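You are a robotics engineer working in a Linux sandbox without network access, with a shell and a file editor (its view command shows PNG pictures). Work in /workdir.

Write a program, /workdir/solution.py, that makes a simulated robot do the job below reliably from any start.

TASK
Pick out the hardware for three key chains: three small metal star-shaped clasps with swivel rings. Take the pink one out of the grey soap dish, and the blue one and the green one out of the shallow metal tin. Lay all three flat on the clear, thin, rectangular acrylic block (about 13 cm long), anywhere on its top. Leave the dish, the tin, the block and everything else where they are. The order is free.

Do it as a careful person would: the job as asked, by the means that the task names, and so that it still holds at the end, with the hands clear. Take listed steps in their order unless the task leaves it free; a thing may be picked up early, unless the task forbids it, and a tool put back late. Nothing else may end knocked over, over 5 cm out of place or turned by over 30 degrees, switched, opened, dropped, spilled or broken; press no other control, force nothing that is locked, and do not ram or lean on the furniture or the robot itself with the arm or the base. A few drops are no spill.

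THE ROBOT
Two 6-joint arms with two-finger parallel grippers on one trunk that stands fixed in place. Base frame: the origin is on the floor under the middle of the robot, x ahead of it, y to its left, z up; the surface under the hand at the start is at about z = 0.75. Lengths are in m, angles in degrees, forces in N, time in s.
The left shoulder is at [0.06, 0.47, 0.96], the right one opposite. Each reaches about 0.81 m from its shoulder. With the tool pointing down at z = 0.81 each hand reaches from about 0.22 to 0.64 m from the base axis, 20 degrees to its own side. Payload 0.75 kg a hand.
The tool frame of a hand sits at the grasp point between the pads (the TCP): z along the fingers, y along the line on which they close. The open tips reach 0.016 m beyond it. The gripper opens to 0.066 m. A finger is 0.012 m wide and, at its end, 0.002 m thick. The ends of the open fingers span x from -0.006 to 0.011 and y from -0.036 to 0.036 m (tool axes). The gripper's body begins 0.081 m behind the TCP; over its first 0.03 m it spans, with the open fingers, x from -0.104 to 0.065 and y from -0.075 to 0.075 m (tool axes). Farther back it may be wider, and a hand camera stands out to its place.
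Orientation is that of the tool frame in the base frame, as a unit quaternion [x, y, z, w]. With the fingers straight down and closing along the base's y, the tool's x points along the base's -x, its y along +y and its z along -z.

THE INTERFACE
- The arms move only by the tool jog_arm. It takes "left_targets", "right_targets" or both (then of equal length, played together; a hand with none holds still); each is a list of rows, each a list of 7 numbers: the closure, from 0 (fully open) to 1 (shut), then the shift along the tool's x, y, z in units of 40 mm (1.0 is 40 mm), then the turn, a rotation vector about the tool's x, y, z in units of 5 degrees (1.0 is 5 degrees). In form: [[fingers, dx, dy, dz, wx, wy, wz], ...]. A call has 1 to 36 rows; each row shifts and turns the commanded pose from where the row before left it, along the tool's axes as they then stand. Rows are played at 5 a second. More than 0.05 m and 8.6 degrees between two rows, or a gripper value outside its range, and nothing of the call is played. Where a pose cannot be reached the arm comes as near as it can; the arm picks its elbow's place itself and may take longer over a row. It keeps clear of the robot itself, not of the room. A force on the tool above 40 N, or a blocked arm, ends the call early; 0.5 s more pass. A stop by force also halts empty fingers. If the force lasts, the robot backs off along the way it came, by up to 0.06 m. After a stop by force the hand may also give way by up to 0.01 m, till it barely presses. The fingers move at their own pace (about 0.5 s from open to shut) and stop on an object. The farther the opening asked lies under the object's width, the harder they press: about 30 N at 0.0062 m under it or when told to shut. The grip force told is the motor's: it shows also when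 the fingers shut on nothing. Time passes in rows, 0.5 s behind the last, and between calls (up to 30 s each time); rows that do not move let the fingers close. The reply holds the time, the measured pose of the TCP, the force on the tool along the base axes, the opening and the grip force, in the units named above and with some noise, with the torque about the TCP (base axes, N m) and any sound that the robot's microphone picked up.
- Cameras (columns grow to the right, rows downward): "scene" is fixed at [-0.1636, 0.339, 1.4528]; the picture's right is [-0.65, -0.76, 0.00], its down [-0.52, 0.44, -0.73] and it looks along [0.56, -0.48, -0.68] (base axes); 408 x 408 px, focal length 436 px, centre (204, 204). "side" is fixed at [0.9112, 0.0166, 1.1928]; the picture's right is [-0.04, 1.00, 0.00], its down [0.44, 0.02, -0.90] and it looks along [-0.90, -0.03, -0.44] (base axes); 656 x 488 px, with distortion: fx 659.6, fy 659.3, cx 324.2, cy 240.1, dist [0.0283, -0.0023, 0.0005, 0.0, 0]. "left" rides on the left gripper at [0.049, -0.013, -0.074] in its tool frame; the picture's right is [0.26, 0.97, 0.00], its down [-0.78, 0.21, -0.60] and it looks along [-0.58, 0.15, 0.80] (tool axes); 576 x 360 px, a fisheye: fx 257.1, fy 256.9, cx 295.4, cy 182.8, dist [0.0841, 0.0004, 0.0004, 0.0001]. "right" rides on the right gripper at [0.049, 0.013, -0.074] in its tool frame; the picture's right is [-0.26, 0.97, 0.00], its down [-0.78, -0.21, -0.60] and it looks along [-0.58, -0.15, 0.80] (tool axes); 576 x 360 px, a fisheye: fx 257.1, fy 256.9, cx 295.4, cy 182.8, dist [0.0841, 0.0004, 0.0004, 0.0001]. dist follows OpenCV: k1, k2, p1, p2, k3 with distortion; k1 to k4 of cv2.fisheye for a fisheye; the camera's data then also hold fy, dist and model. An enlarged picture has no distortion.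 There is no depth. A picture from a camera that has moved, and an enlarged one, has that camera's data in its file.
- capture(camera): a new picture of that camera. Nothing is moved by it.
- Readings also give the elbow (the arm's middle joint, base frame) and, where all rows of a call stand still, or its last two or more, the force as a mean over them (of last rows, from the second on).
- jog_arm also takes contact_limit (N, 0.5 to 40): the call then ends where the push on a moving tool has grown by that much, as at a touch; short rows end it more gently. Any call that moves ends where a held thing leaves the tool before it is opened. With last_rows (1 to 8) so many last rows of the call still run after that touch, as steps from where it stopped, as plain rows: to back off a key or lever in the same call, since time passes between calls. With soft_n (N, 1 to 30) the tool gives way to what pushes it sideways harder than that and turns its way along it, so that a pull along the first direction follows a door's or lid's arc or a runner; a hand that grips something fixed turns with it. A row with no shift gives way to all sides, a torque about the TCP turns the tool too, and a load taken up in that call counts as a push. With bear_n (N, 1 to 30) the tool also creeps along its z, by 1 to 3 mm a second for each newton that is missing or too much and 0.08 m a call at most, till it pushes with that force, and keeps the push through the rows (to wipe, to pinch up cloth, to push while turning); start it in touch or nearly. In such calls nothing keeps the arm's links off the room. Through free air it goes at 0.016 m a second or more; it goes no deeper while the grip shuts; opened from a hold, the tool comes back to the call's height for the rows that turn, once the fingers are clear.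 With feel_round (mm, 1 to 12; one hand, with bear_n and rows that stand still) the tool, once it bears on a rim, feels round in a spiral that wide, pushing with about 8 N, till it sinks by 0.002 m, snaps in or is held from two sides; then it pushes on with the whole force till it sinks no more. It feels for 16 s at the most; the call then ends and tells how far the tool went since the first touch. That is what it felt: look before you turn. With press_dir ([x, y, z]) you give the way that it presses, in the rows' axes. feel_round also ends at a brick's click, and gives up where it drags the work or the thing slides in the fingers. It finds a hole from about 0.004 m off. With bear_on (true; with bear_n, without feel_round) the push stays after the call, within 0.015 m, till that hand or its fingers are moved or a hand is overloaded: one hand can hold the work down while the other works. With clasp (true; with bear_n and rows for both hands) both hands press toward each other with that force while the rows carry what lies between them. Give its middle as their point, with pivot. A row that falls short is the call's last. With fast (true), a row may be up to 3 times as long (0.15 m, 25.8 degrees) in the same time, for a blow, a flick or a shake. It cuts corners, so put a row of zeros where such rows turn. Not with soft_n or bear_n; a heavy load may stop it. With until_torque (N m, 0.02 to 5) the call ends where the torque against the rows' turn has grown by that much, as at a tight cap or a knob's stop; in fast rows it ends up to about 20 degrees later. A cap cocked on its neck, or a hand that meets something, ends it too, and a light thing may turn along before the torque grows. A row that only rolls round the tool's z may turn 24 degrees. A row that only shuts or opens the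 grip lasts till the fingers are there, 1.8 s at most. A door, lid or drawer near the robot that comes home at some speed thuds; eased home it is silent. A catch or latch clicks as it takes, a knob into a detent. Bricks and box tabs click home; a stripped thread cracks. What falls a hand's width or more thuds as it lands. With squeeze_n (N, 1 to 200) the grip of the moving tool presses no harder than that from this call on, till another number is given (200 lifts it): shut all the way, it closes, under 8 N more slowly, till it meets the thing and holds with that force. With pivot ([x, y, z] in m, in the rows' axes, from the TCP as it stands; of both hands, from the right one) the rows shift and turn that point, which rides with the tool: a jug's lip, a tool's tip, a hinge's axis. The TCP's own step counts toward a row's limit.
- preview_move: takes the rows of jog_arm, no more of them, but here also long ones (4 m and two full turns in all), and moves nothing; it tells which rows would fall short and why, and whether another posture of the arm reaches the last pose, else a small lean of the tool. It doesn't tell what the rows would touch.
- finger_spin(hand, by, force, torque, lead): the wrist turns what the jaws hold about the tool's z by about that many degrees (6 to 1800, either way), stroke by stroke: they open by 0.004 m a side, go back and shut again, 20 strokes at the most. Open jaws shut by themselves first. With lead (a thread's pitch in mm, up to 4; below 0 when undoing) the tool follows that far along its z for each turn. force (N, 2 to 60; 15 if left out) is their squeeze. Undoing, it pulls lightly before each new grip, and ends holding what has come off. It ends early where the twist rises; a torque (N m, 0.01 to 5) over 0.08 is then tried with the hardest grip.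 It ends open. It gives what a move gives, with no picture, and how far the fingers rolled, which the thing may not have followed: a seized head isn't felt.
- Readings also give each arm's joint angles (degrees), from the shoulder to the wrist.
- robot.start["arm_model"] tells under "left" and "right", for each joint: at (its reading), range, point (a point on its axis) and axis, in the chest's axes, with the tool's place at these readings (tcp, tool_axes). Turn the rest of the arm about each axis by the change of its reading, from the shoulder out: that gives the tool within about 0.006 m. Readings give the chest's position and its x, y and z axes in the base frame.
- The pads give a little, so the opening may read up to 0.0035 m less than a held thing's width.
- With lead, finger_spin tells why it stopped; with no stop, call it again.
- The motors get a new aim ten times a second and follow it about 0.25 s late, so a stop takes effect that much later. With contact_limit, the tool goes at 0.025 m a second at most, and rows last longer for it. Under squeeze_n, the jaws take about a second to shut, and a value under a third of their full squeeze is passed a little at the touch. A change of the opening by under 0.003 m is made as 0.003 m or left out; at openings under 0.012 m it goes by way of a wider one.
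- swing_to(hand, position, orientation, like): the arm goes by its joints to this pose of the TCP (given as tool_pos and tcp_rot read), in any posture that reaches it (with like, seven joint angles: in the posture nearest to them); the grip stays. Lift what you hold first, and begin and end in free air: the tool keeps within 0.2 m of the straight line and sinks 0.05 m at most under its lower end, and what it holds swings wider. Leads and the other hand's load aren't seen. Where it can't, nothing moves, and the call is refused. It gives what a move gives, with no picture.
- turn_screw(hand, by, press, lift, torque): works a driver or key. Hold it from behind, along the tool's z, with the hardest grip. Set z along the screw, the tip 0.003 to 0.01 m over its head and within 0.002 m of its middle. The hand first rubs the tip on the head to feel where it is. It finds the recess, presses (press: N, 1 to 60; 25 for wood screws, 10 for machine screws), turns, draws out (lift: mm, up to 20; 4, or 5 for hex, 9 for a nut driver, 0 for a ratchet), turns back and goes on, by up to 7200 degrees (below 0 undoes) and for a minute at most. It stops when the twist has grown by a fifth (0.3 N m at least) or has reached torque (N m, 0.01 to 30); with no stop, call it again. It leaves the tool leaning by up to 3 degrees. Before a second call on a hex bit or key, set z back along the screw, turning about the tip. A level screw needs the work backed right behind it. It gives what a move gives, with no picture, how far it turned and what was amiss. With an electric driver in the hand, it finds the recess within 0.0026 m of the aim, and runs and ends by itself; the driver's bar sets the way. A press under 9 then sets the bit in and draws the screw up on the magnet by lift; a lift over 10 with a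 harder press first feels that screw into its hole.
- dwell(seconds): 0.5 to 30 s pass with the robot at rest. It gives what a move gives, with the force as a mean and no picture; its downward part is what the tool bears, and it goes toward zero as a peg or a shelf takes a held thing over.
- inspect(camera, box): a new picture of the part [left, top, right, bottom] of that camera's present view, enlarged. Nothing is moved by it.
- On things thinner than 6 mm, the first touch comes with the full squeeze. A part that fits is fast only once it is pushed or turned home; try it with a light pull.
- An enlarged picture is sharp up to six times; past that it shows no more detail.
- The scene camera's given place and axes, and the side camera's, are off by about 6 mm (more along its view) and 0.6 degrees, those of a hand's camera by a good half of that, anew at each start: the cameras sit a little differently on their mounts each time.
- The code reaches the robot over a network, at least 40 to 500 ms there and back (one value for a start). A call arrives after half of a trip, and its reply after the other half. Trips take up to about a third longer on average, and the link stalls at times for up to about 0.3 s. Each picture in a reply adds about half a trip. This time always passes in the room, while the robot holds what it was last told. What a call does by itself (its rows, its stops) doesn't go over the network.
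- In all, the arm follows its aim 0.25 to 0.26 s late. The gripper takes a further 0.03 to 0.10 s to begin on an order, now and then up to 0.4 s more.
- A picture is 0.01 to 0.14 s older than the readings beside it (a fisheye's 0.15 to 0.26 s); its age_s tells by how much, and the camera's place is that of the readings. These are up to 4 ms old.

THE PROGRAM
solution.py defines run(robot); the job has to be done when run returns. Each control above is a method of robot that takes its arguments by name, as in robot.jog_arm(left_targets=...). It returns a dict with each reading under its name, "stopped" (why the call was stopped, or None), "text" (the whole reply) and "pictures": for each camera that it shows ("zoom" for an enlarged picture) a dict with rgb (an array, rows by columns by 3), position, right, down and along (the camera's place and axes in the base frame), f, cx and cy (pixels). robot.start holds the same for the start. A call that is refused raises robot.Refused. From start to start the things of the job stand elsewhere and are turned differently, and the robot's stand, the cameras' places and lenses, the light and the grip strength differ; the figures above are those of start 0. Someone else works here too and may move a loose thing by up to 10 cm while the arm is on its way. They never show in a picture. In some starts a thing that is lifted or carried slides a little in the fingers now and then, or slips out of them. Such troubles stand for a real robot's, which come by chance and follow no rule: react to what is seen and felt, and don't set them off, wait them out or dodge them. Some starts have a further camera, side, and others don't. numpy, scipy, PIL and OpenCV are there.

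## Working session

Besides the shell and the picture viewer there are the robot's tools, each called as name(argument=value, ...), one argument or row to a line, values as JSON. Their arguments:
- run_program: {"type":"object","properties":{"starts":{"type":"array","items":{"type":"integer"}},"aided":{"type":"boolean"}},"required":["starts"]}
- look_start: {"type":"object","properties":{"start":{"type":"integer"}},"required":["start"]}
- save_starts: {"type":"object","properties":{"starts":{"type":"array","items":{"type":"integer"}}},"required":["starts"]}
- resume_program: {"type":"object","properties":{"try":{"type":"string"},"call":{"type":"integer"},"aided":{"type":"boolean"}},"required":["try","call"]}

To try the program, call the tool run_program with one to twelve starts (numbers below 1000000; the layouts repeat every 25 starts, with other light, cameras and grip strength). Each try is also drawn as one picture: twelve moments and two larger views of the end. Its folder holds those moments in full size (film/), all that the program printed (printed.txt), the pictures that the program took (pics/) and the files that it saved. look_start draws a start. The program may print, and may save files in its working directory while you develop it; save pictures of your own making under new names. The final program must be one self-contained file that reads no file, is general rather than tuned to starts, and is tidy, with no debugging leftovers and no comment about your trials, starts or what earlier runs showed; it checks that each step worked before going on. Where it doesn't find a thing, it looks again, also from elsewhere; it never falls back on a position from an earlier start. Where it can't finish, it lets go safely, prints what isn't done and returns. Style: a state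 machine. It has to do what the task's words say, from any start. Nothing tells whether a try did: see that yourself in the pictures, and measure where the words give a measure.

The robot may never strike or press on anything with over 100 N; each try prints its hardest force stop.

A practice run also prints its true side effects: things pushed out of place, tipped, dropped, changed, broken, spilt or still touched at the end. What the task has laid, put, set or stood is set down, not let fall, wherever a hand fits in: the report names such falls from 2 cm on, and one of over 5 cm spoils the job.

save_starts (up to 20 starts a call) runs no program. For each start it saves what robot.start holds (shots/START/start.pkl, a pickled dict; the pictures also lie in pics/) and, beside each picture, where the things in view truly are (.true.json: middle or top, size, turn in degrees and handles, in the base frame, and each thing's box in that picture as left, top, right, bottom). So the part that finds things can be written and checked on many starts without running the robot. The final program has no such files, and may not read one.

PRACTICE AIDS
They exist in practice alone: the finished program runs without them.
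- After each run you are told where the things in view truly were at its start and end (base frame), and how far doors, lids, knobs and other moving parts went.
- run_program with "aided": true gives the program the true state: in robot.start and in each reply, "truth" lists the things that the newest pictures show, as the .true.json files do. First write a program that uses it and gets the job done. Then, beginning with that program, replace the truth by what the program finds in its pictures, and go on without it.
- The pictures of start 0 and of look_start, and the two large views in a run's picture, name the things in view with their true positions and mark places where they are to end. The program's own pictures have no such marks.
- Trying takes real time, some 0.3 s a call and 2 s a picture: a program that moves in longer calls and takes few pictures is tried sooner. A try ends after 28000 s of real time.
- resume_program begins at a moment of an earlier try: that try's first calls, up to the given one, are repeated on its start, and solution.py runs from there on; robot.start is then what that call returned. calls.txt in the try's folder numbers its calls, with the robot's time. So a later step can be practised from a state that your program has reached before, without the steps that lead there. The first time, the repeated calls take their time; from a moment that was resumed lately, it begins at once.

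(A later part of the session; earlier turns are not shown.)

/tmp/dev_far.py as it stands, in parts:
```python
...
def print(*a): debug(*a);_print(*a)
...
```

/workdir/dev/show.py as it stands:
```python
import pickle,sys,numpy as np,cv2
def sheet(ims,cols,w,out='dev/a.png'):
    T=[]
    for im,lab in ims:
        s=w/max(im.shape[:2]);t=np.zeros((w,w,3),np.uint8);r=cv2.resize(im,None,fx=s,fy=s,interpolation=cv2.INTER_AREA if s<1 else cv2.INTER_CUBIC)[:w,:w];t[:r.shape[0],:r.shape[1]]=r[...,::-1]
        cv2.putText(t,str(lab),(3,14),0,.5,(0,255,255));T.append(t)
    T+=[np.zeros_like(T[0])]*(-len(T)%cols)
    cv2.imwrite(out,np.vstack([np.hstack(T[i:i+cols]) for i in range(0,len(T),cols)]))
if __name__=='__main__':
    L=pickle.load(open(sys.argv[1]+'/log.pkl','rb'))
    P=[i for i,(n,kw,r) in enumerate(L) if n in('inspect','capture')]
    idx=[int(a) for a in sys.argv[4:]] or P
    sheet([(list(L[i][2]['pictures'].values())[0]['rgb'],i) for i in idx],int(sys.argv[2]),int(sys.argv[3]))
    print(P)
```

run_program(
  starts=[318,319,320,321,322,323,324],
)

```text
start 318: the program ran to its end; ended at 346 s after 278 calls; force stops 0; side effects: none; picture: runs/036_start318/film.png
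truly, at the start (base frame, m): star key clasp middle [0.388, -0.219, 0.761], turned -95.0 degrees; acrylic block top [0.352, -0.052, 0.759], turned 64.0 degrees; star key clasp middle [0.421, 0.146, 0.756], turned -90.0 degrees; star key clasp middle [0.42, 0.196, 0.756], turned -90.0 degrees; thick paintbrush middle [0.531, -0.033, 0.845], turned 124.0 degrees; clay cat charm middle [0.46, -0.14, 0.757], turned -90.0 degrees; medium paintbrush middle [0.537, -0.018, 0.832], turned 127.0 degrees; yellow swivel ring middle [0.455, -0.117, 0.752], turned to -0.0 degrees (shut -100.0, open 100.0); bear key charm middle [0.446, -0.067, 0.754], turned -90.0 degrees; pink clasp gate middle [0.38, -0.226, 0.762], turned to -0.0 degrees (shut 0.0, open 28.0); acrylic block middle [0.352, -0.052, 0.754], turned 64.0 degrees; soap dish middle [0.39, -0.22, 0.762], turned 0.0 degrees; thin paintbrush middle [0.535, -0.007, 0.826], turned 154.0 degrees; pink swivel ring middle [0.398, -0.242, 0.761], turned to 2.8 degrees (shut 0.0, open 360.0); paper rinse cup middle [0.519, -0.009, 0.806], turned -90.0 degrees; case snap tab middle [0.57, -0.052, 0.817], turned to -0.0 degrees (shut 0.0, open 25.0)
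truly, at the end (base frame, m): star key clasp middle [0.349, -0.079, 0.761], turned 166.0 degrees; acrylic block top [0.356, -0.05, 0.759], turned 64.0 degrees; star key clasp middle [0.352, -0.049, 0.761], turned 179.0 degrees; star key clasp middle [0.37, -0.008, 0.761], turned -105.0 degrees; unpainted bear middle [0.371, 0.41, 0.754], turned -75.0 degrees; unpainted bear middle [0.351, 0.48, 0.754], turned -110.0 degrees; unpainted heart middle [0.434, 0.45, 0.754], turned -80.0 degrees; soap dish middle [0.392, -0.218, 0.762], turned -1.0 degrees; unpainted heart middle [0.449, 0.515, 0.754], turned -125.0 degrees; acrylic clay roller middle [0.41, 0.593, 0.762], turned -87.0 degrees; small baking tin middle [0.425, 0.167, 0.757], turned -90.0 degrees; clay cat charm middle [0.46, -0.14, 0.757], turned -90.0 degrees; charm clasp middle [0.457, -0.137, 0.752], turned to 0.0 degrees (shut 0.0, open 360.0); varnish brush middle [0.59, 0.41, 0.754], turned -10.0 degrees; pink swivel ring middle [0.324, -0.085, 0.761], turned to -10.8 degrees (shut 0.0, open 360.0); yellow swivel ring middle [0.455, -0.117, 0.752], turned to -0.0 degrees (shut -100.0, open 100.0)
truly, parts that move: yellow swivel ring turns from -100 (shut) to 100 (open) degrees: -0 at the start, -0 to -0 on the way, -0 at the end; pink clasp gate turns from 0 (shut) to 28 (open) degrees: -0 at the start, -0 to 28 on the way, -0 at the end; pink swivel ring turns from 0 (shut) to 360 (open) degrees: 2.8 at the start, -11.3 to 3.2 on the way, -10.8 at the end; case snap tab turns from 0 (shut) to 25 (open) degrees: -0 at the start, -0 to -0 on the way, -0 at the end; green clasp gate turns from 0 (shut) to 28 (open) degrees: -0 at the start, -0 to -0 on the way, -0 at the end; green swivel ring turns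 from 0 (shut) to 360 (open) degrees: 0 at the start, 0 to 0 on the way, 0 at the end; blue swivel ring turns from 0 (shut) to 360 (open) degrees: -0 at the start, -0 to 0.1 on the way, 0.1 at the end; blue clasp gate turns from 0 (shut) to 28 (open) degrees: -0 at the start, -0 to 3.1 on the way, -0 at the end
carry, pink clasp: the right arm was stopped: stopped in row 2 (right hand): the held thing left the tool; the commanded pose is now the measured one
All three clasps lie on the block.

start 319: the program ran to its end; ended at 336 s after 250 calls; force stops 0; side effects: none; picture: runs/036_start319/film.png
truly, at the start (base frame, m): star key clasp middle [0.338, -0.219, 0.761], turned -95.0 degrees; acrylic block top [0.296, -0.027, 0.759], turned 173.0 degrees; star key clasp middle [0.371, 0.146, 0.756], turned -90.0 degrees; star key clasp middle [0.37, 0.196, 0.756], turned -90.0 degrees; green swivel ring middle [0.383, 0.173, 0.756], turned to 0.0 degrees (shut 0.0, open 360.0); blue swivel ring middle [0.377, 0.158, 0.756], turned to -0.0 degrees (shut 0.0, open 360.0); small baking tin middle [0.37, 0.17, 0.757], turned -90.0 degrees; bottle cap middle [0.562, 0.096, 0.841], turned -43.0 degrees; paper cup middle [0.552, 0.168, 0.806], turned -90.0 degrees; thick paintbrush middle [0.481, -0.033, 0.845], turned 124.0 degrees; thin paintbrush middle [0.485, -0.007, 0.826], turned 154.0 degrees; medium paintbrush middle [0.487, -0.018, 0.832], turned 127.0 degrees; paper rinse cup middle [0.469, -0.009, 0.806], turned -90.0 degrees; clay cat charm middle [0.41, -0.14, 0.757], turned -90.0 degrees; pink clasp gate middle [0.33, -0.226, 0.762], turned to -0.0 degrees (shut 0.0, open 28.0); paint bottle middle [0.562, 0.096, 0.796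], turned -43.0 degrees
truly, at the end (base frame, m): star key clasp middle [0.327, -0.021, 0.761], turned -115.0 degrees; acrylic block top [0.291, -0.028, 0.759], turned 173.0 degrees; star key clasp middle [0.302, -0.033, 0.761], turned -75.0 degrees; star key clasp middle [0.273, -0.025, 0.761], turned 171.0 degrees; unpainted bear middle [0.321, 0.41, 0.754], turned -75.0 degrees; unpainted bear middle [0.301, 0.48, 0.754], turned -110.0 degrees; unpainted heart middle [0.384, 0.45, 0.754], turned -80.0 degrees; soap dish middle [0.34, -0.22, 0.762], turned 0.0 degrees; unpainted heart middle [0.399, 0.515, 0.754], turned -125.0 degrees; acrylic clay roller middle [0.36, 0.593, 0.762], turned -87.0 degrees; silicone clay shaper middle [0.51, 0.455, 0.753], turned 7.0 degrees; small baking tin middle [0.37, 0.171, 0.757], turned -90.0 degrees; varnish brush middle [0.54, 0.41, 0.754], turned -10.0 degrees; clay cat charm middle [0.41, -0.14, 0.757], turned -90.0 degrees; ink pad lid middle [0.568, -0.39, 0.763], turned to -0.0 degrees (shut 0.0, open 170.0); charm clasp middle [0.407, -0.137, 0.752], turned to 0.0 degrees (shut 0.0, open 360.0)
truly, parts that move: green swivel ring turns from 0 (shut) to 360 (open) degrees: 0 at the start, 0 to 0 on the way, -0 at the end; blue swivel ring turns from 0 (shut) to 360 (open) degrees: -0 at the start, -0.1 to -0 on the way, -0.1 at the end; pink clasp gate turns from 0 (shut) to 28 (open) degrees: -0 at the start, -0 to -0 on the way, -0 at the end; yellow swivel ring turns from -100 (shut) to 100 (open) degrees: -0 at the start, -0 to -0 on the way, -0 at the end; pink swivel ring turns from 0 (shut) to 360 (open) degrees: 2.8 at the start, 2.8 to 2.8 on the way, 2.8 at the end; green clasp gate turns from 0 (shut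) to 28 (open) degrees: -0 at the start, -0 to -0 on the way, -0 at the end; blue clasp gate turns from 0 (shut) to 28 (open) degrees: -0 at the start, -0 to 3 on the way, -0 at the end; pliers handle turns from 0 (shut) to 34 (open) degrees: -0 at the start, -0 to -0 on the way, -0 at the end
search, blue clasp: the clasp is not where it was
All three clasps lie on the block.

start 320: the program ran to its end; ended at 293 s after 218 calls; force stops 0; side effects: none; picture: runs/036_start320/film.png
truly, at the start (base frame, m): star key clasp middle [0.338, -0.169, 0.761], turned -95.0 degrees; acrylic block top [0.293, -0.007, 0.759], turned 110.0 degrees; star key clasp middle [0.371, 0.196, 0.756], turned -90.0 degrees; star key clasp middle [0.37, 0.246, 0.756], turned -90.0 degrees; paper cup middle [0.552, 0.218, 0.806], turned -90.0 degrees; bottle cap middle [0.562, 0.146, 0.841], turned -43.0 degrees; green swivel ring middle [0.383, 0.223, 0.756], turned to 0.0 degrees (shut 0.0, open 360.0); green clasp gate middle [0.363, 0.237, 0.756], turned to -0.0 degrees (shut 0.0, open 28.0); blue swivel ring middle [0.377, 0.208, 0.756], turned to -0.0 degrees (shut 0.0, open 360.0); small baking tin middle [0.37, 0.22, 0.757], turned -90.0 degrees; blue clasp gate middle [0.365, 0.201, 0.756], turned to -0.0 degrees (shut 0.0, open 28.0); paint bottle middle [0.562, 0.146, 0.796], turned -43.0 degrees; jewellery pliers middle [0.521, 0.123, 0.754], turned -90.0 degrees; thin paintbrush middle [0.485, 0.043, 0.826], turned 154.0 degrees; crumpled tissue middle [0.493, 0.111, 0.757]; acrylic block middle [0.293, -0.007, 0.754], turned 110.0 degrees
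truly, at the end (base frame, m): star key clasp middle [0.301, -0.042, 0.761], turned 36.0 degrees; acrylic block top [0.292, -0.003, 0.759], turned 110.0 degrees; star key clasp middle [0.289, -0.009, 0.761], turned -123.0 degrees; star key clasp middle [0.284, 0.034, 0.761], turned -139.0 degrees; unpainted bear middle [0.321, 0.46, 0.754], turned -75.0 degrees; unpainted heart middle [0.384, 0.5, 0.754], turned -80.0 degrees; unpainted bear middle [0.301, 0.53, 0.754], turned -110.0 degrees; small baking tin middle [0.381, 0.212, 0.757], turned -90.0 degrees; soap dish middle [0.339, -0.169, 0.762], turned 0.0 degrees; unpainted heart middle [0.399, 0.565, 0.754], turned -125.0 degrees; silicone clay shaper middle [0.51, 0.505, 0.753], turned 7.0 degrees; kitchen scale middle [0.375, -0.62, 0.759], turned -90.0 degrees; varnish brush middle [0.54, 0.46, 0.754], turned -10.0 degrees; acrylic clay roller middle [0.36, 0.643, 0.762], turned -87.0 degrees; ink pad lid middle [0.568, -0.34, 0.763], turned to -0.0 degrees (shut 0.0, open 170.0); paper cup middle [0.552, 0.218, 0.806], turned -90.0 degrees
truly, parts that move: green swivel ring turns from 0 (shut) to 360 (open) degrees: 0 at the start, 0 to 0 on the way, 0 at the end; green clasp gate turns from 0 (shut) to 28 (open) degrees: -0 at the start, -0 to -0 on the way, -0 at the end; blue swivel ring turns from 0 (shut) to 360 (open) degrees: -0 at the start, -0.1 to -0 on the way, -0.1 at the end; blue clasp gate turns from 0 (shut) to 28 (open) degrees: -0 at the start, -0 to 3.9 on the way, -0 at the end; pink swivel ring turns from 0 (shut) to 360 (open) degrees: 2.8 at the start, 2.8 to 3.4 on the way, 3.4 at the end; pliers handle turns from 0 (shut) to 34 (open) degrees: -0 at the start, -0 to -0 on the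 way, -0 at the end; yellow swivel ring turns from -100 (shut) to 100 (open) degrees: -0 at the start, -0 to -0 on the way, -0 at the end; chain link turns from -100 (shut) to 100 (open) degrees: -0.1 at the start, -0.1 to -0.1 on the way, -0.1 at the end
All three clasps lie on the block.

start 321: the program ran to its end; ended at 296 s after 218 calls; force stops 0; side effects: none; picture: runs/036_start321/film.png
truly, at the start (base frame, m): star key clasp middle [0.338, -0.169, 0.761], turned -95.0 degrees; acrylic block top [0.325, -0.003, 0.759], turned 99.0 degrees; star key clasp middle [0.371, 0.196, 0.756], turned -90.0 degrees; star key clasp middle [0.37, 0.246, 0.756], turned -90.0 degrees; thick paintbrush middle [0.481, 0.017, 0.845], turned 124.0 degrees; clay cat charm middle [0.41, -0.09, 0.757], turned -90.0 degrees; yellow swivel ring middle [0.405, -0.067, 0.752], turned to -0.0 degrees (shut -100.0, open 100.0); medium paintbrush middle [0.487, 0.033, 0.832], turned 127.0 degrees; soap dish middle [0.34, -0.17, 0.762], turned 0.0 degrees; pink clasp gate middle [0.331, -0.176, 0.762], turned to -0.0 degrees (shut 0.0, open 28.0); pink swivel ring middle [0.348, -0.192, 0.761], turned to 2.8 degrees (shut 0.0, open 360.0); case snap tab middle [0.52, -0.002, 0.817], turned to -0.0 degrees (shut 0.0, open 25.0); thin paintbrush middle [0.485, 0.044, 0.826], turned 154.0 degrees; bear key charm middle [0.396, -0.017, 0.754], turned -90.0 degrees; paper rinse cup middle [0.469, 0.042, 0.806], turned -90.0 degrees; case lid middle [0.533, -0.026, 0.786], turned to 136.2 degrees (shut 0.0, open 136.0)
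truly, at the end (base frame, m): star key clasp middle [0.322, -0.046, 0.761], turned 26.0 degrees; acrylic block top [0.322, -0.004, 0.759], turned 100.0 degrees; star key clasp middle [0.316, -0.007, 0.761], turned -140.0 degrees; star key clasp middle [0.31, 0.038, 0.761], turned -74.0 degrees; unpainted bear middle [0.321, 0.46, 0.754], turned -75.0 degrees; unpainted heart middle [0.384, 0.5, 0.754], turned -80.0 degrees; unpainted bear middle [0.301, 0.53, 0.754], turned -110.0 degrees; small baking tin middle [0.38, 0.215, 0.757], turned -90.0 degrees; soap dish middle [0.339, -0.169, 0.762], turned 0.0 degrees; unpainted heart middle [0.399, 0.566, 0.754], turned -125.0 degrees; silicone clay shaper middle [0.51, 0.505, 0.753], turned 7.0 degrees; kitchen scale middle [0.375, -0.62, 0.759], turned -90.0 degrees; varnish brush middle [0.54, 0.46, 0.754], turned -10.0 degrees; ink pad lid middle [0.568, -0.34, 0.763], turned to -0.0 degrees (shut 0.0, open 170.0); paper cup middle [0.552, 0.218, 0.806], turned -90.0 degrees; acrylic clay roller middle [0.36, 0.643, 0.762], turned -87.0 degrees
truly, parts that move: yellow swivel ring turns from -100 (shut) to 100 (open) degrees: -0 at the start, -0 to -0 on the way, -0 at the end; pink clasp gate turns from 0 (shut) to 28 (open) degrees: -0 at the start, -0 to -0 on the way, -0 at the end; pink swivel ring turns from 0 (shut) to 360 (open) degrees: 2.8 at the start, 2.8 to 2.8 on the way, 2.8 at the end; case snap tab turns from 0 (shut) to 25 (open) degrees: -0 at the start, -0 to -0 on the way, -0 at the end; case lid turns from 0 (shut) to 136 (open) degrees: 136.2 at the start, 136.2 to 136.2 on the way, 136.2 at the end; green clasp gate turns from 0 (shut) to 28 (open) degrees: -0 at the start, -0 to -0 on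 the way, -0 at the end; green swivel ring turns from 0 (shut) to 360 (open) degrees: 0 at the start, -0.5 to 0 on the way, -0.5 at the end; blue swivel ring turns from 0 (shut) to 360 (open) degrees: -0 at the start, -0 to -0 on the way, -0 at the end
All three clasps lie on the block.

start 322: the program ran to its end; ended at 350 s after 261 calls; force stops 0; side effects: none; picture: runs/036_start322/film.png
truly, at the start (base frame, m): star key clasp middle [0.338, -0.219, 0.761], turned -95.0 degrees; acrylic block top [0.306, 0.024, 0.759], turned -5.0 degrees; star key clasp middle [0.371, 0.146, 0.756], turned -90.0 degrees; star key clasp middle [0.37, 0.196, 0.756], turned -90.0 degrees; thick paintbrush middle [0.481, -0.033, 0.845], turned 124.0 degrees; clay cat charm middle [0.41, -0.14, 0.757], turned -90.0 degrees; yellow swivel ring middle [0.405, -0.117, 0.752], turned to -0.0 degrees (shut -100.0, open 100.0); medium paintbrush middle [0.487, -0.018, 0.832], turned 127.0 degrees; paper cup middle [0.552, 0.168, 0.806], turned -90.0 degrees; soap dish middle [0.34, -0.22, 0.762], turned 0.0 degrees; pink swivel ring middle [0.348, -0.242, 0.761], turned to 2.8 degrees (shut 0.0, open 360.0); case snap tab middle [0.52, -0.052, 0.817], turned to -0.0 degrees (shut 0.0, open 25.0); chain link middle [0.416, -0.081, 0.752], turned to -0.0 degrees (shut -100.0, open 100.0); bear key charm middle [0.396, -0.067, 0.754], turned -90.0 degrees; thin paintbrush middle [0.485, -0.007, 0.826], turned 154.0 degrees; paper rinse cup middle [0.469, -0.009, 0.806], turned -90.0 degrees
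truly, at the end (base frame, m): star key clasp middle [0.339, 0.029, 0.761], turned -135.0 degrees; acrylic block top [0.302, 0.024, 0.759], turned -5.0 degrees; star key clasp middle [0.306, 0.017, 0.761], turned -77.0 degrees; star key clasp middle [0.279, 0.034, 0.761], turned 172.0 degrees; unpainted bear middle [0.321, 0.41, 0.754], turned -75.0 degrees; unpainted bear middle [0.301, 0.48, 0.754], turned -110.0 degrees; unpainted heart middle [0.384, 0.45, 0.754], turned -80.0 degrees; soap dish middle [0.342, -0.218, 0.762], turned -1.0 degrees; unpainted heart middle [0.399, 0.515, 0.754], turned -125.0 degrees; acrylic clay roller middle [0.36, 0.593, 0.762], turned -87.0 degrees; silicone clay shaper middle [0.51, 0.455, 0.753], turned 7.0 degrees; small baking tin middle [0.366, 0.162, 0.757], turned -91.0 degrees; varnish brush middle [0.54, 0.41, 0.754], turned -10.0 degrees; clay cat charm middle [0.41, -0.14, 0.757], turned -90.0 degrees; ink pad lid middle [0.568, -0.39, 0.763], turned to -0.0 degrees (shut 0.0, open 170.0); charm clasp middle [0.407, -0.137, 0.752], turned to 0.0 degrees (shut 0.0, open 360.0)
truly, parts that move: yellow swivel ring turns from -100 (shut) to 100 (open) degrees: -0 at the start, -0 to -0 on the way, -0 at the end; pink swivel ring turns from 0 (shut) to 360 (open) degrees: 2.8 at the start, 2.8 to 2.8 on the way, 2.8 at the end; case snap tab turns from 0 (shut) to 25 (open) degrees: -0 at the start, -0 to -0 on the way, -0 at the end; chain link turns from -100 (shut) to 100 (open) degrees: -0 at the start, -0 to -0 on the way, -0 at the end; green clasp gate turns from 0 (shut) to 28 (open) degrees: -0 at the start, -0 to 28 on the way, -0 at the end; green swivel ring turns from 0 (shut) to 360 (open) degrees: 0 at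 the start, -0.8 to 0 on the way, -0.8 at the end; blue swivel ring turns from 0 (shut) to 360 (open) degrees: -0 at the start, -0 to -0 on the way, -0 at the end; pink clasp gate turns from 0 (shut) to 28 (open) degrees: -0 at the start, -0 to -0 on the way, -0 at the end
carry, green clasp: the left arm was stopped: stopped in row 1 (left hand): the held thing left the tool; the commanded pose is now the measured one
All three clasps lie on the block.

start 323: the program ran to its end; ended at 295 s after 229 calls; force stops 0; side effects: none; picture: runs/036_start323/film.png
truly, at the start (base frame, m): star key clasp middle [0.338, -0.269, 0.761], turned -95.0 degrees; acrylic block top [0.304, -0.093, 0.759], turned -55.0 degrees; star key clasp middle [0.371, 0.096, 0.756], turned -90.0 degrees; star key clasp middle [0.37, 0.146, 0.756], turned -90.0 degrees; blue clasp gate middle [0.365, 0.101, 0.756], turned to -0.0 degrees (shut 0.0, open 28.0); blue swivel ring middle [0.377, 0.108, 0.756], turned to -0.0 degrees (shut 0.0, open 360.0); green swivel ring middle [0.383, 0.123, 0.756], turned to 0.0 degrees (shut 0.0, open 360.0); thick paintbrush middle [0.481, -0.083, 0.845], turned 124.0 degrees; green clasp gate middle [0.363, 0.137, 0.756], turned to -0.0 degrees (shut 0.0, open 28.0); small baking tin middle [0.37, 0.12, 0.757], turned -90.0 degrees; thin paintbrush middle [0.485, -0.057, 0.826], turned 154.0 degrees; medium paintbrush middle [0.487, -0.068, 0.832], turned 127.0 degrees; bottle cap middle [0.562, 0.046, 0.841], turned -43.0 degrees; paper rinse cup middle [0.469, -0.059, 0.806], turned -90.0 degrees; clay cat charm middle [0.41, -0.19, 0.757], turned -90.0 degrees; pink clasp gate middle [0.33, -0.276, 0.762], turned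 to -0.0 degrees (shut 0.0, open 28.0)
truly, at the end (base frame, m): star key clasp middle [0.315, -0.12, 0.761], turned -35.0 degrees; acrylic block top [0.301, -0.09, 0.759], turned -55.0 degrees; star key clasp middle [0.301, -0.093, 0.761], turned -106.0 degrees; star key clasp middle [0.28, -0.053, 0.761], turned -119.0 degrees; unpainted bear middle [0.321, 0.36, 0.754], turned -75.0 degrees; unpainted bear middle [0.301, 0.43, 0.754], turned -110.0 degrees; unpainted heart middle [0.384, 0.4, 0.754], turned -80.0 degrees; soap dish middle [0.34, -0.269, 0.762], turned 0.0 degrees; unpainted heart middle [0.399, 0.465, 0.754], turned -125.0 degrees; acrylic clay roller middle [0.36, 0.543, 0.762], turned -87.0 degrees; silicone clay shaper middle [0.51, 0.405, 0.753], turned 7.0 degrees; clay cat charm middle [0.41, -0.19, 0.757], turned -90.0 degrees; charm clasp middle [0.407, -0.187, 0.752], turned to 0.0 degrees (shut 0.0, open 360.0); yellow clasp gate middle [0.418, -0.19, 0.752], turned to -0.0 degrees (shut 0.0, open 28.0); yellow swivel ring middle [0.405, -0.167, 0.752], turned to -0.0 degrees (shut -100.0, open 100.0); varnish brush middle [0.54, 0.36, 0.754], turned -10.0 degrees
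truly, parts that move: blue clasp gate turns from 0 (shut) to 28 (open) degrees: -0 at the start, -0 to 2.9 on the way, -0 at the end; blue swivel ring turns from 0 (shut) to 360 (open) degrees: -0 at the start, -0 to 0.2 on the way, 0.2 at the end; green swivel ring turns from 0 (shut) to 360 (open) degrees: 0 at the start, 0 to 0 on the way, 0 at the end; green clasp gate turns from 0 (shut) to 28 (open) degrees: -0 at the start, -0 to -0 on the way, -0 at the end; pink clasp gate turns from 0 (shut) to 28 (open) degrees: -0 at the start, -0 to -0 on the way, -0 at the end; case snap tab turns from 0 (shut) to 25 (open) degrees: -0 at the start, -0 to -0 on the way, -0 at the end; pink swivel ring turns from 0 (shut) to 360 (open) degrees: 2.8 at the start, 2.8 to 3.5 on the way, 3.5 at the end; yellow clasp gate turns from 0 (shut) to 28 (open) degrees: -0 at the start, -0 to -0 on the way, -0 at the end
All three clasps lie on the block.

start 324: the program ran to its end; ended at 308 s after 231 calls; force stops 0; side effects: none; picture: runs/036_start324/film.png
truly, at the start (base frame, m): star key clasp middle [0.338, -0.219, 0.761], turned -95.0 degrees; acrylic block top [0.297, -0.025, 0.759], turned 12.0 degrees; star key clasp middle [0.371, 0.146, 0.756], turned -90.0 degrees; star key clasp middle [0.37, 0.196, 0.756], turned -90.0 degrees; paper cup middle [0.552, 0.168, 0.806], turned -90.0 degrees; thick paintbrush middle [0.481, -0.033, 0.845], turned 124.0 degrees; green swivel ring middle [0.383, 0.173, 0.756], turned to 0.0 degrees (shut 0.0, open 360.0); green clasp gate middle [0.363, 0.187, 0.756], turned to -0.0 degrees (shut 0.0, open 28.0); blue swivel ring middle [0.377, 0.158, 0.756], turned to -0.0 degrees (shut 0.0,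 open 360.0); small baking tin middle [0.37, 0.17, 0.757], turned -90.0 degrees; blue clasp gate middle [0.365, 0.151, 0.756], turned to -0.0 degrees (shut 0.0, open 28.0); medium paintbrush middle [0.487, -0.017, 0.832], turned 127.0 degrees; thin paintbrush middle [0.485, -0.006, 0.826], turned 154.0 degrees; paint bottle middle [0.562, 0.096, 0.796], turned -43.0 degrees; paper rinse cup middle [0.469, -0.008, 0.806], turned -90.0 degrees; clay cat charm middle [0.41, -0.14, 0.757], turned -90.0 degrees
truly, at the end (base frame, m): star key clasp middle [0.329, -0.022, 0.761], turned 54.0 degrees; acrylic block top [0.297, -0.022, 0.759], turned 12.0 degrees; star key clasp middle [0.304, -0.026, 0.761], turned -63.0 degrees; star key clasp middle [0.274, -0.024, 0.761], turned -160.0 degrees; unpainted bear middle [0.321, 0.41, 0.754], turned -75.0 degrees; unpainted bear middle [0.301, 0.48, 0.754], turned -110.0 degrees; unpainted heart middle [0.384, 0.45, 0.754], turned -80.0 degrees; soap dish middle [0.341, -0.219, 0.762], turned 0.0 degrees; unpainted heart middle [0.399, 0.516, 0.754], turned -125.0 degrees; acrylic clay roller middle [0.36, 0.593, 0.762], turned -87.0 degrees; small baking tin middle [0.364, 0.172, 0.757], turned -90.0 degrees; silicone clay shaper middle [0.51, 0.455, 0.753], turned 7.0 degrees; varnish brush middle [0.54, 0.41, 0.754], turned -10.0 degrees; ink pad lid middle [0.568, -0.39, 0.763], turned to -0.0 degrees (shut 0.0, open 170.0); clay cat charm middle [0.41, -0.14, 0.757], turned -90.0 degrees; charm clasp middle [0.407, -0.137, 0.752], turned to 0.0 degrees (shut 0.0, open 360.0)
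truly, parts that move: green swivel ring turns from 0 (shut) to 360 (open) degrees: 0 at the start, 0 to 0 on the way, -0 at the end; green clasp gate turns from 0 (shut) to 28 (open) degrees: -0 at the start, -0 to -0 on the way, -0 at the end; blue swivel ring turns from 0 (shut) to 360 (open) degrees: -0 at the start, -0 to -0 on the way, 0 at the end; blue clasp gate turns from 0 (shut) to 28 (open) degrees: -0 at the start, -0 to 3.2 on the way, -0 at the end; case snap tab turns from 0 (shut) to 25 (open) degrees: -0 at the start, -0 to -0 on the way, -0 at the end; yellow swivel ring turns from -100 (shut) to 100 (open) degrees: -0 at the start, -0 to -0 on the way, -0 at the end; pink swivel ring turns from 0 (shut) to 360 (open) degrees: 2.8 at the start, 2.8 to 2.8 on the way, 2.8 at the end; pink clasp gate turns from 0 (shut) to 28 (open) degrees: -0 at the start, -0 to -0 on the way, -0 at the end
All three clasps lie on the block.
```

```bash
cd /workdir; cat > /tmp/chk.py <<'E'
import numpy as np
R={312:([(.324,-.006),(.312,.032),(.305,.074)],(.315,.037,-66),(.315,.036),(.374,.22,.37,.22),(.339,-.166,.34,-.17)),
313:([(.263,-.126),(.291,-.093),(.326,-.066)],(.295,-.098,-142),(.292,-.104),(.375,.16,.37,.17),(.342,-.215,.34,-.22)),
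314:([(.289,-.07),(.297,-.037),(.305,.008)],(.301,-.037,81),(.298,-.039),(.38,.165,.37,.17),(.338,-.219,.34,-.22)),
315:([(.395,-.017),(.361,-.03),(.329,-.023)],(.355,-.025,3),(.357,-.025),(.416,.122,.42,.12),(.391,-.268,.39,-.27)),
316:([(.268,-.093),(.273,-.061),(.28,-.019)],(.279,-.065,-97),(.276,-.066),(.375,.165,.37,.17),(.339,-.218,.34,-.22)),
317:([(.271,-.015),(.3,.018),(.331,.046)],(.3,.013,-137),(.3,.012),(.365,.171,.37,.17),(.339,-.219,.34,-.22)),
318:([(.349,-.079),(.352,-.049),(.37,-.008)],(.356,-.05,64),(.352,-.052),(.425,.167,.42,.17),(.392,-.218,.39,-.22)),
319:([(.327,-.021),(.302,-.033),(.273,-.025)],(.291,-.028,173),(.296,-.027),(.37,.171,.37,.17),(.34,-.22,.34,-.22)),
320:([(.301,-.042),(.289,-.009),(.284,.034)],(.292,-.003,110),(.293,-.007),(.381,.212,.37,.22),(.339,-.169,.34,-.17)),
321:([(.322,-.046),(.316,-.007),(.31,.038)],(.322,-.004,100),(.325,-.003),(.38,.215,.37,.22),(.339,-.169,.34,-.17)),
322:([(.339,.029),(.306,.017),(.279,.034)],(.302,.024,-5),(.306,.024),(.366,.162,.37,.17),(.342,-.218,.34,-.22)),
323:([(.315,-.12),(.301,-.093),(.28,-.053)],(.301,-.09,-55),(.304,-.093),(np.nan,)*4,(.34,-.269,.34,-.27)),
324:([(.329,-.022),(.304,-.026),(.274,-.024)],(.297,-.022,12),(.297,-.025),(.364,.172,.37,.17),(.341,-.219,.34,-.22))}
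for s,(cl,b,b0,t,d) in R.items():
    a=np.radians(b[2]); M=np.array([[np.cos(a),np.sin(a)],[-np.sin(a),np.cos(a)]])
    p=(np.array(cl)-b[:2])@M.T*1000
    print(s,'margin mm',np.round((np.array([62,24.5])-abs(p)).min(1)),'block',round(np.hypot(*(np.array(b[:2])-b0))*1000),'tin',np.round(np.hypot(t[0]-t[2],t[1]-t[3])*1000),'dish',round(np.hypot(d[0]-d[2],d[1]-d[3])*1000))
E
python3 /tmp/chk.py
python3 - <<'E'
import sys,glob,cv2
sys.path.insert(0,'dev')
from show import sheet
ims=[]
for d in sorted(glob.glob('runs/03[56]_*')):
    f=sorted(glob.glob(d+'/pics/*_zoom.png'))[-1]
    ims.append((cv2.imread(f)[...,::-1],d[-3:]))
sheet(ims,4,420)
E
```

```text
312 margin mm [15. 20. 19.] block 1 tin 4.0 dish 4
313 margin mm [20. 18. 18.] block 7 tin 11.0 dish 5
314 margin mm [18. 21. 17.] block 4 tin 11.0 dish 2
315 margin mm [19. 19. 21.] block 2 tin 4.0 dish 2
316 margin mm [17. 18. 16.] block 3 tin 7.0 dish 2
317 margin mm [22. 21. 17.] block 1 tin 5.0 dish 1
318 margin mm [18. 20. 18.] block 4 tin 6.0 dish 3
319 margin mm [13. 21. 24.] block 5 tin 1.0 dish 0
320 margin mm [20. 20. 19.] block 4 tin 14.0 dish 1
321 margin mm [17. 18. 19.] block 3 tin 11.0 dish 1
322 margin mm [16. 18. 17.] block 4 tin 9.0 dish 3
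323 margin mm [19. 23. 20.] block 4 tin nan dish 1
324 margin mm [18. 19. 22.] block 3 tin 6.0 dish 1
```

View /workdir/dev/a.png

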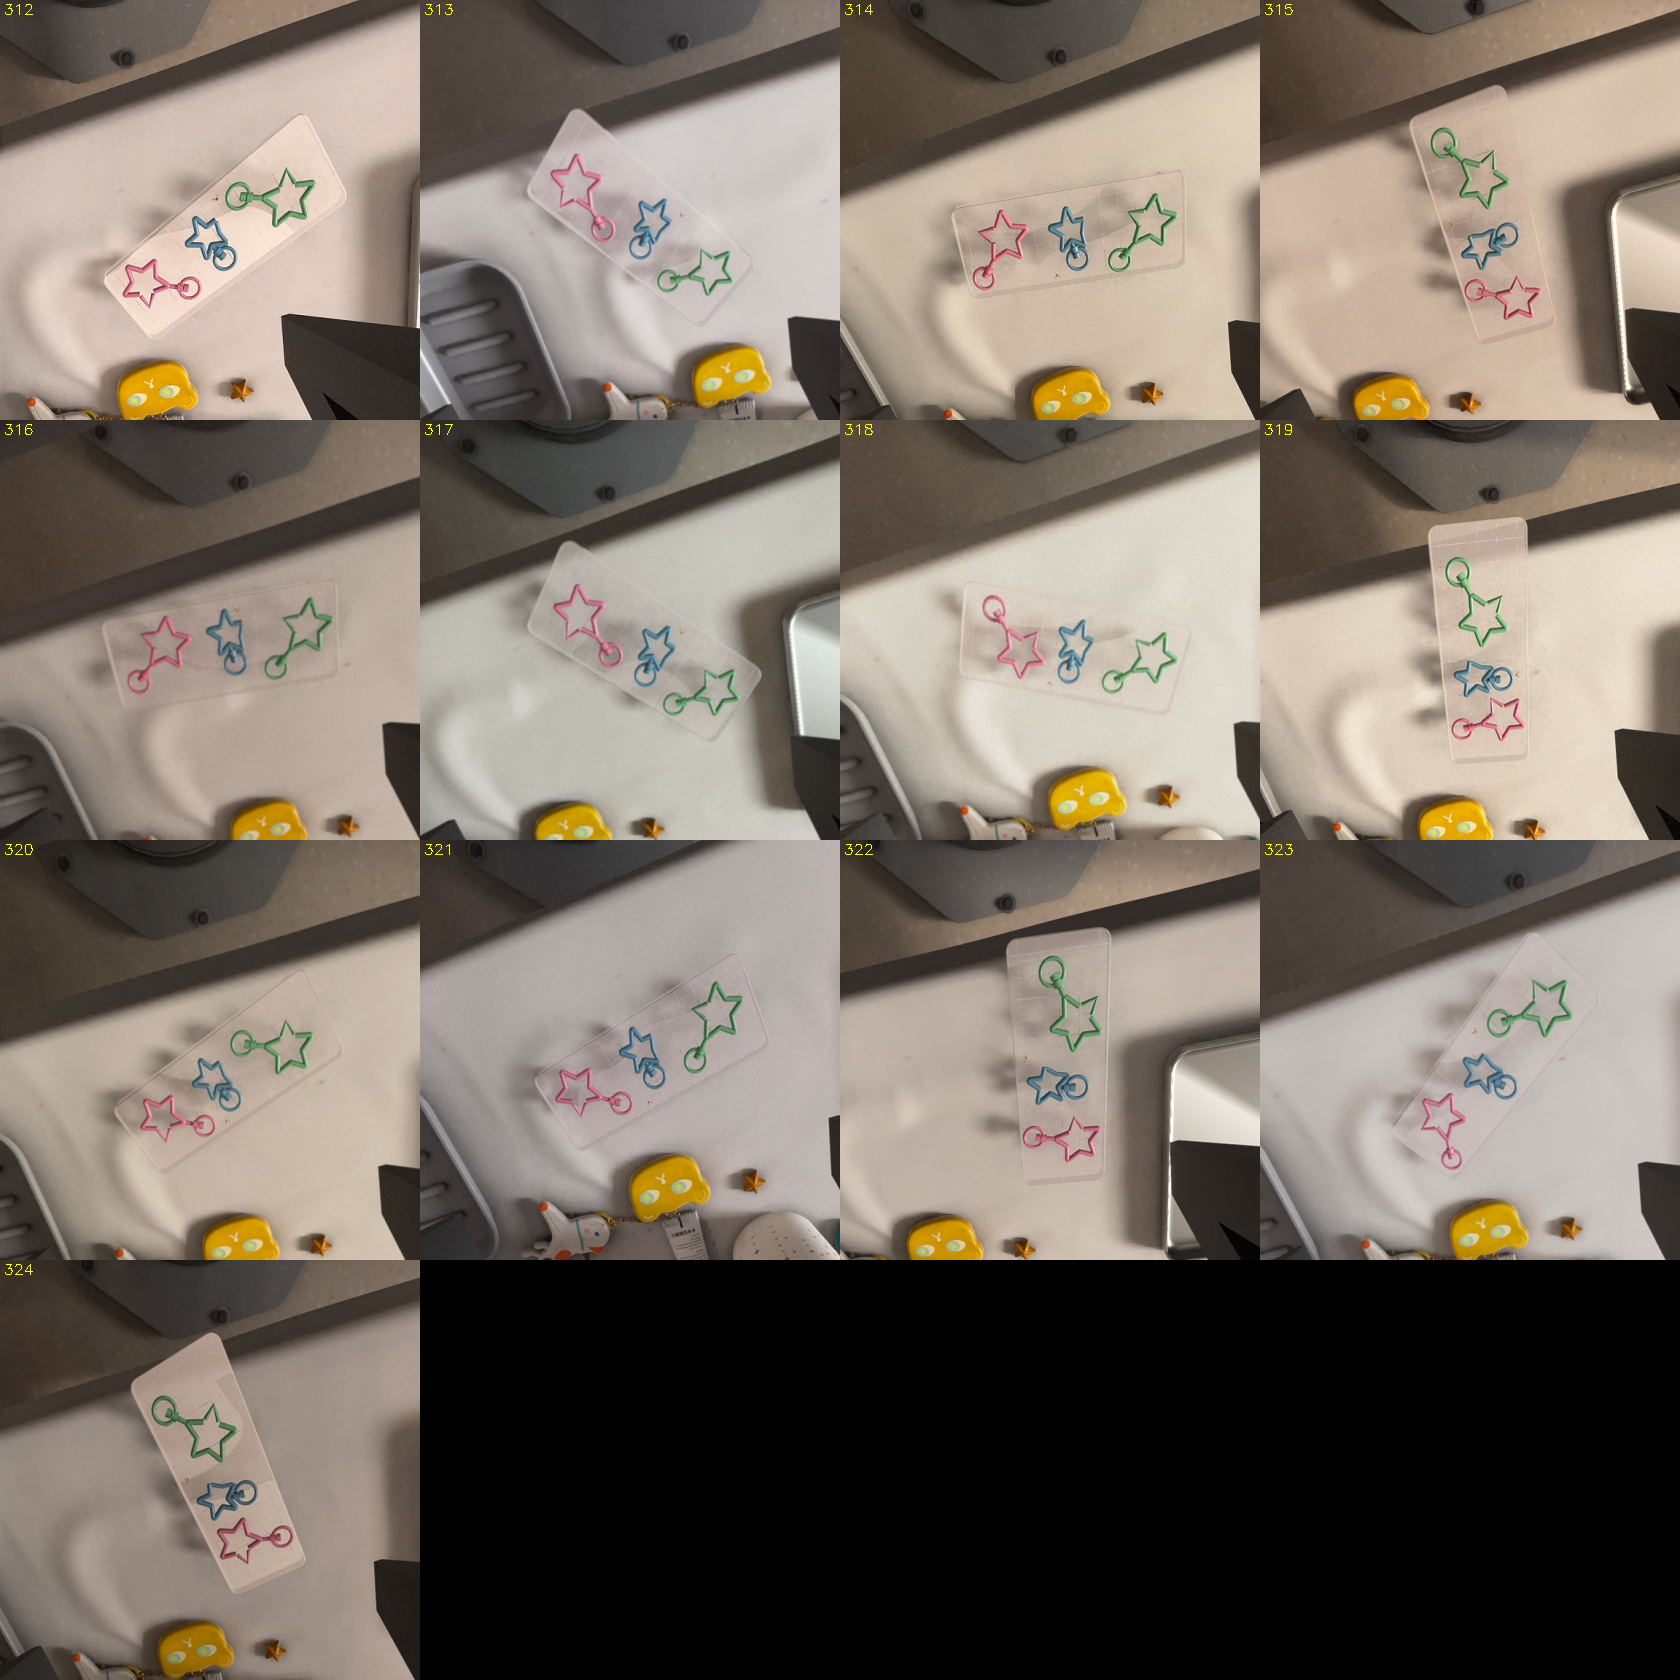

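```bash
cd /workdir; python3 - <<'E'
import sys,glob,cv2
sys.path.insert(0,'dev')
from show import sheet
ims=[]
for d in ['runs/035_start313','runs/035_start315','runs/036_start319']:
    fs=sorted(glob.glob(d+'/pics/*_zoom.png'))
    for f in fs[2:14]:
        ims.append((cv2.imread(f)[...,::-1],d[-3:]+' '+f[-12:-9]))
sheet(ims,6,280)
E
```

```text
(no output)
```

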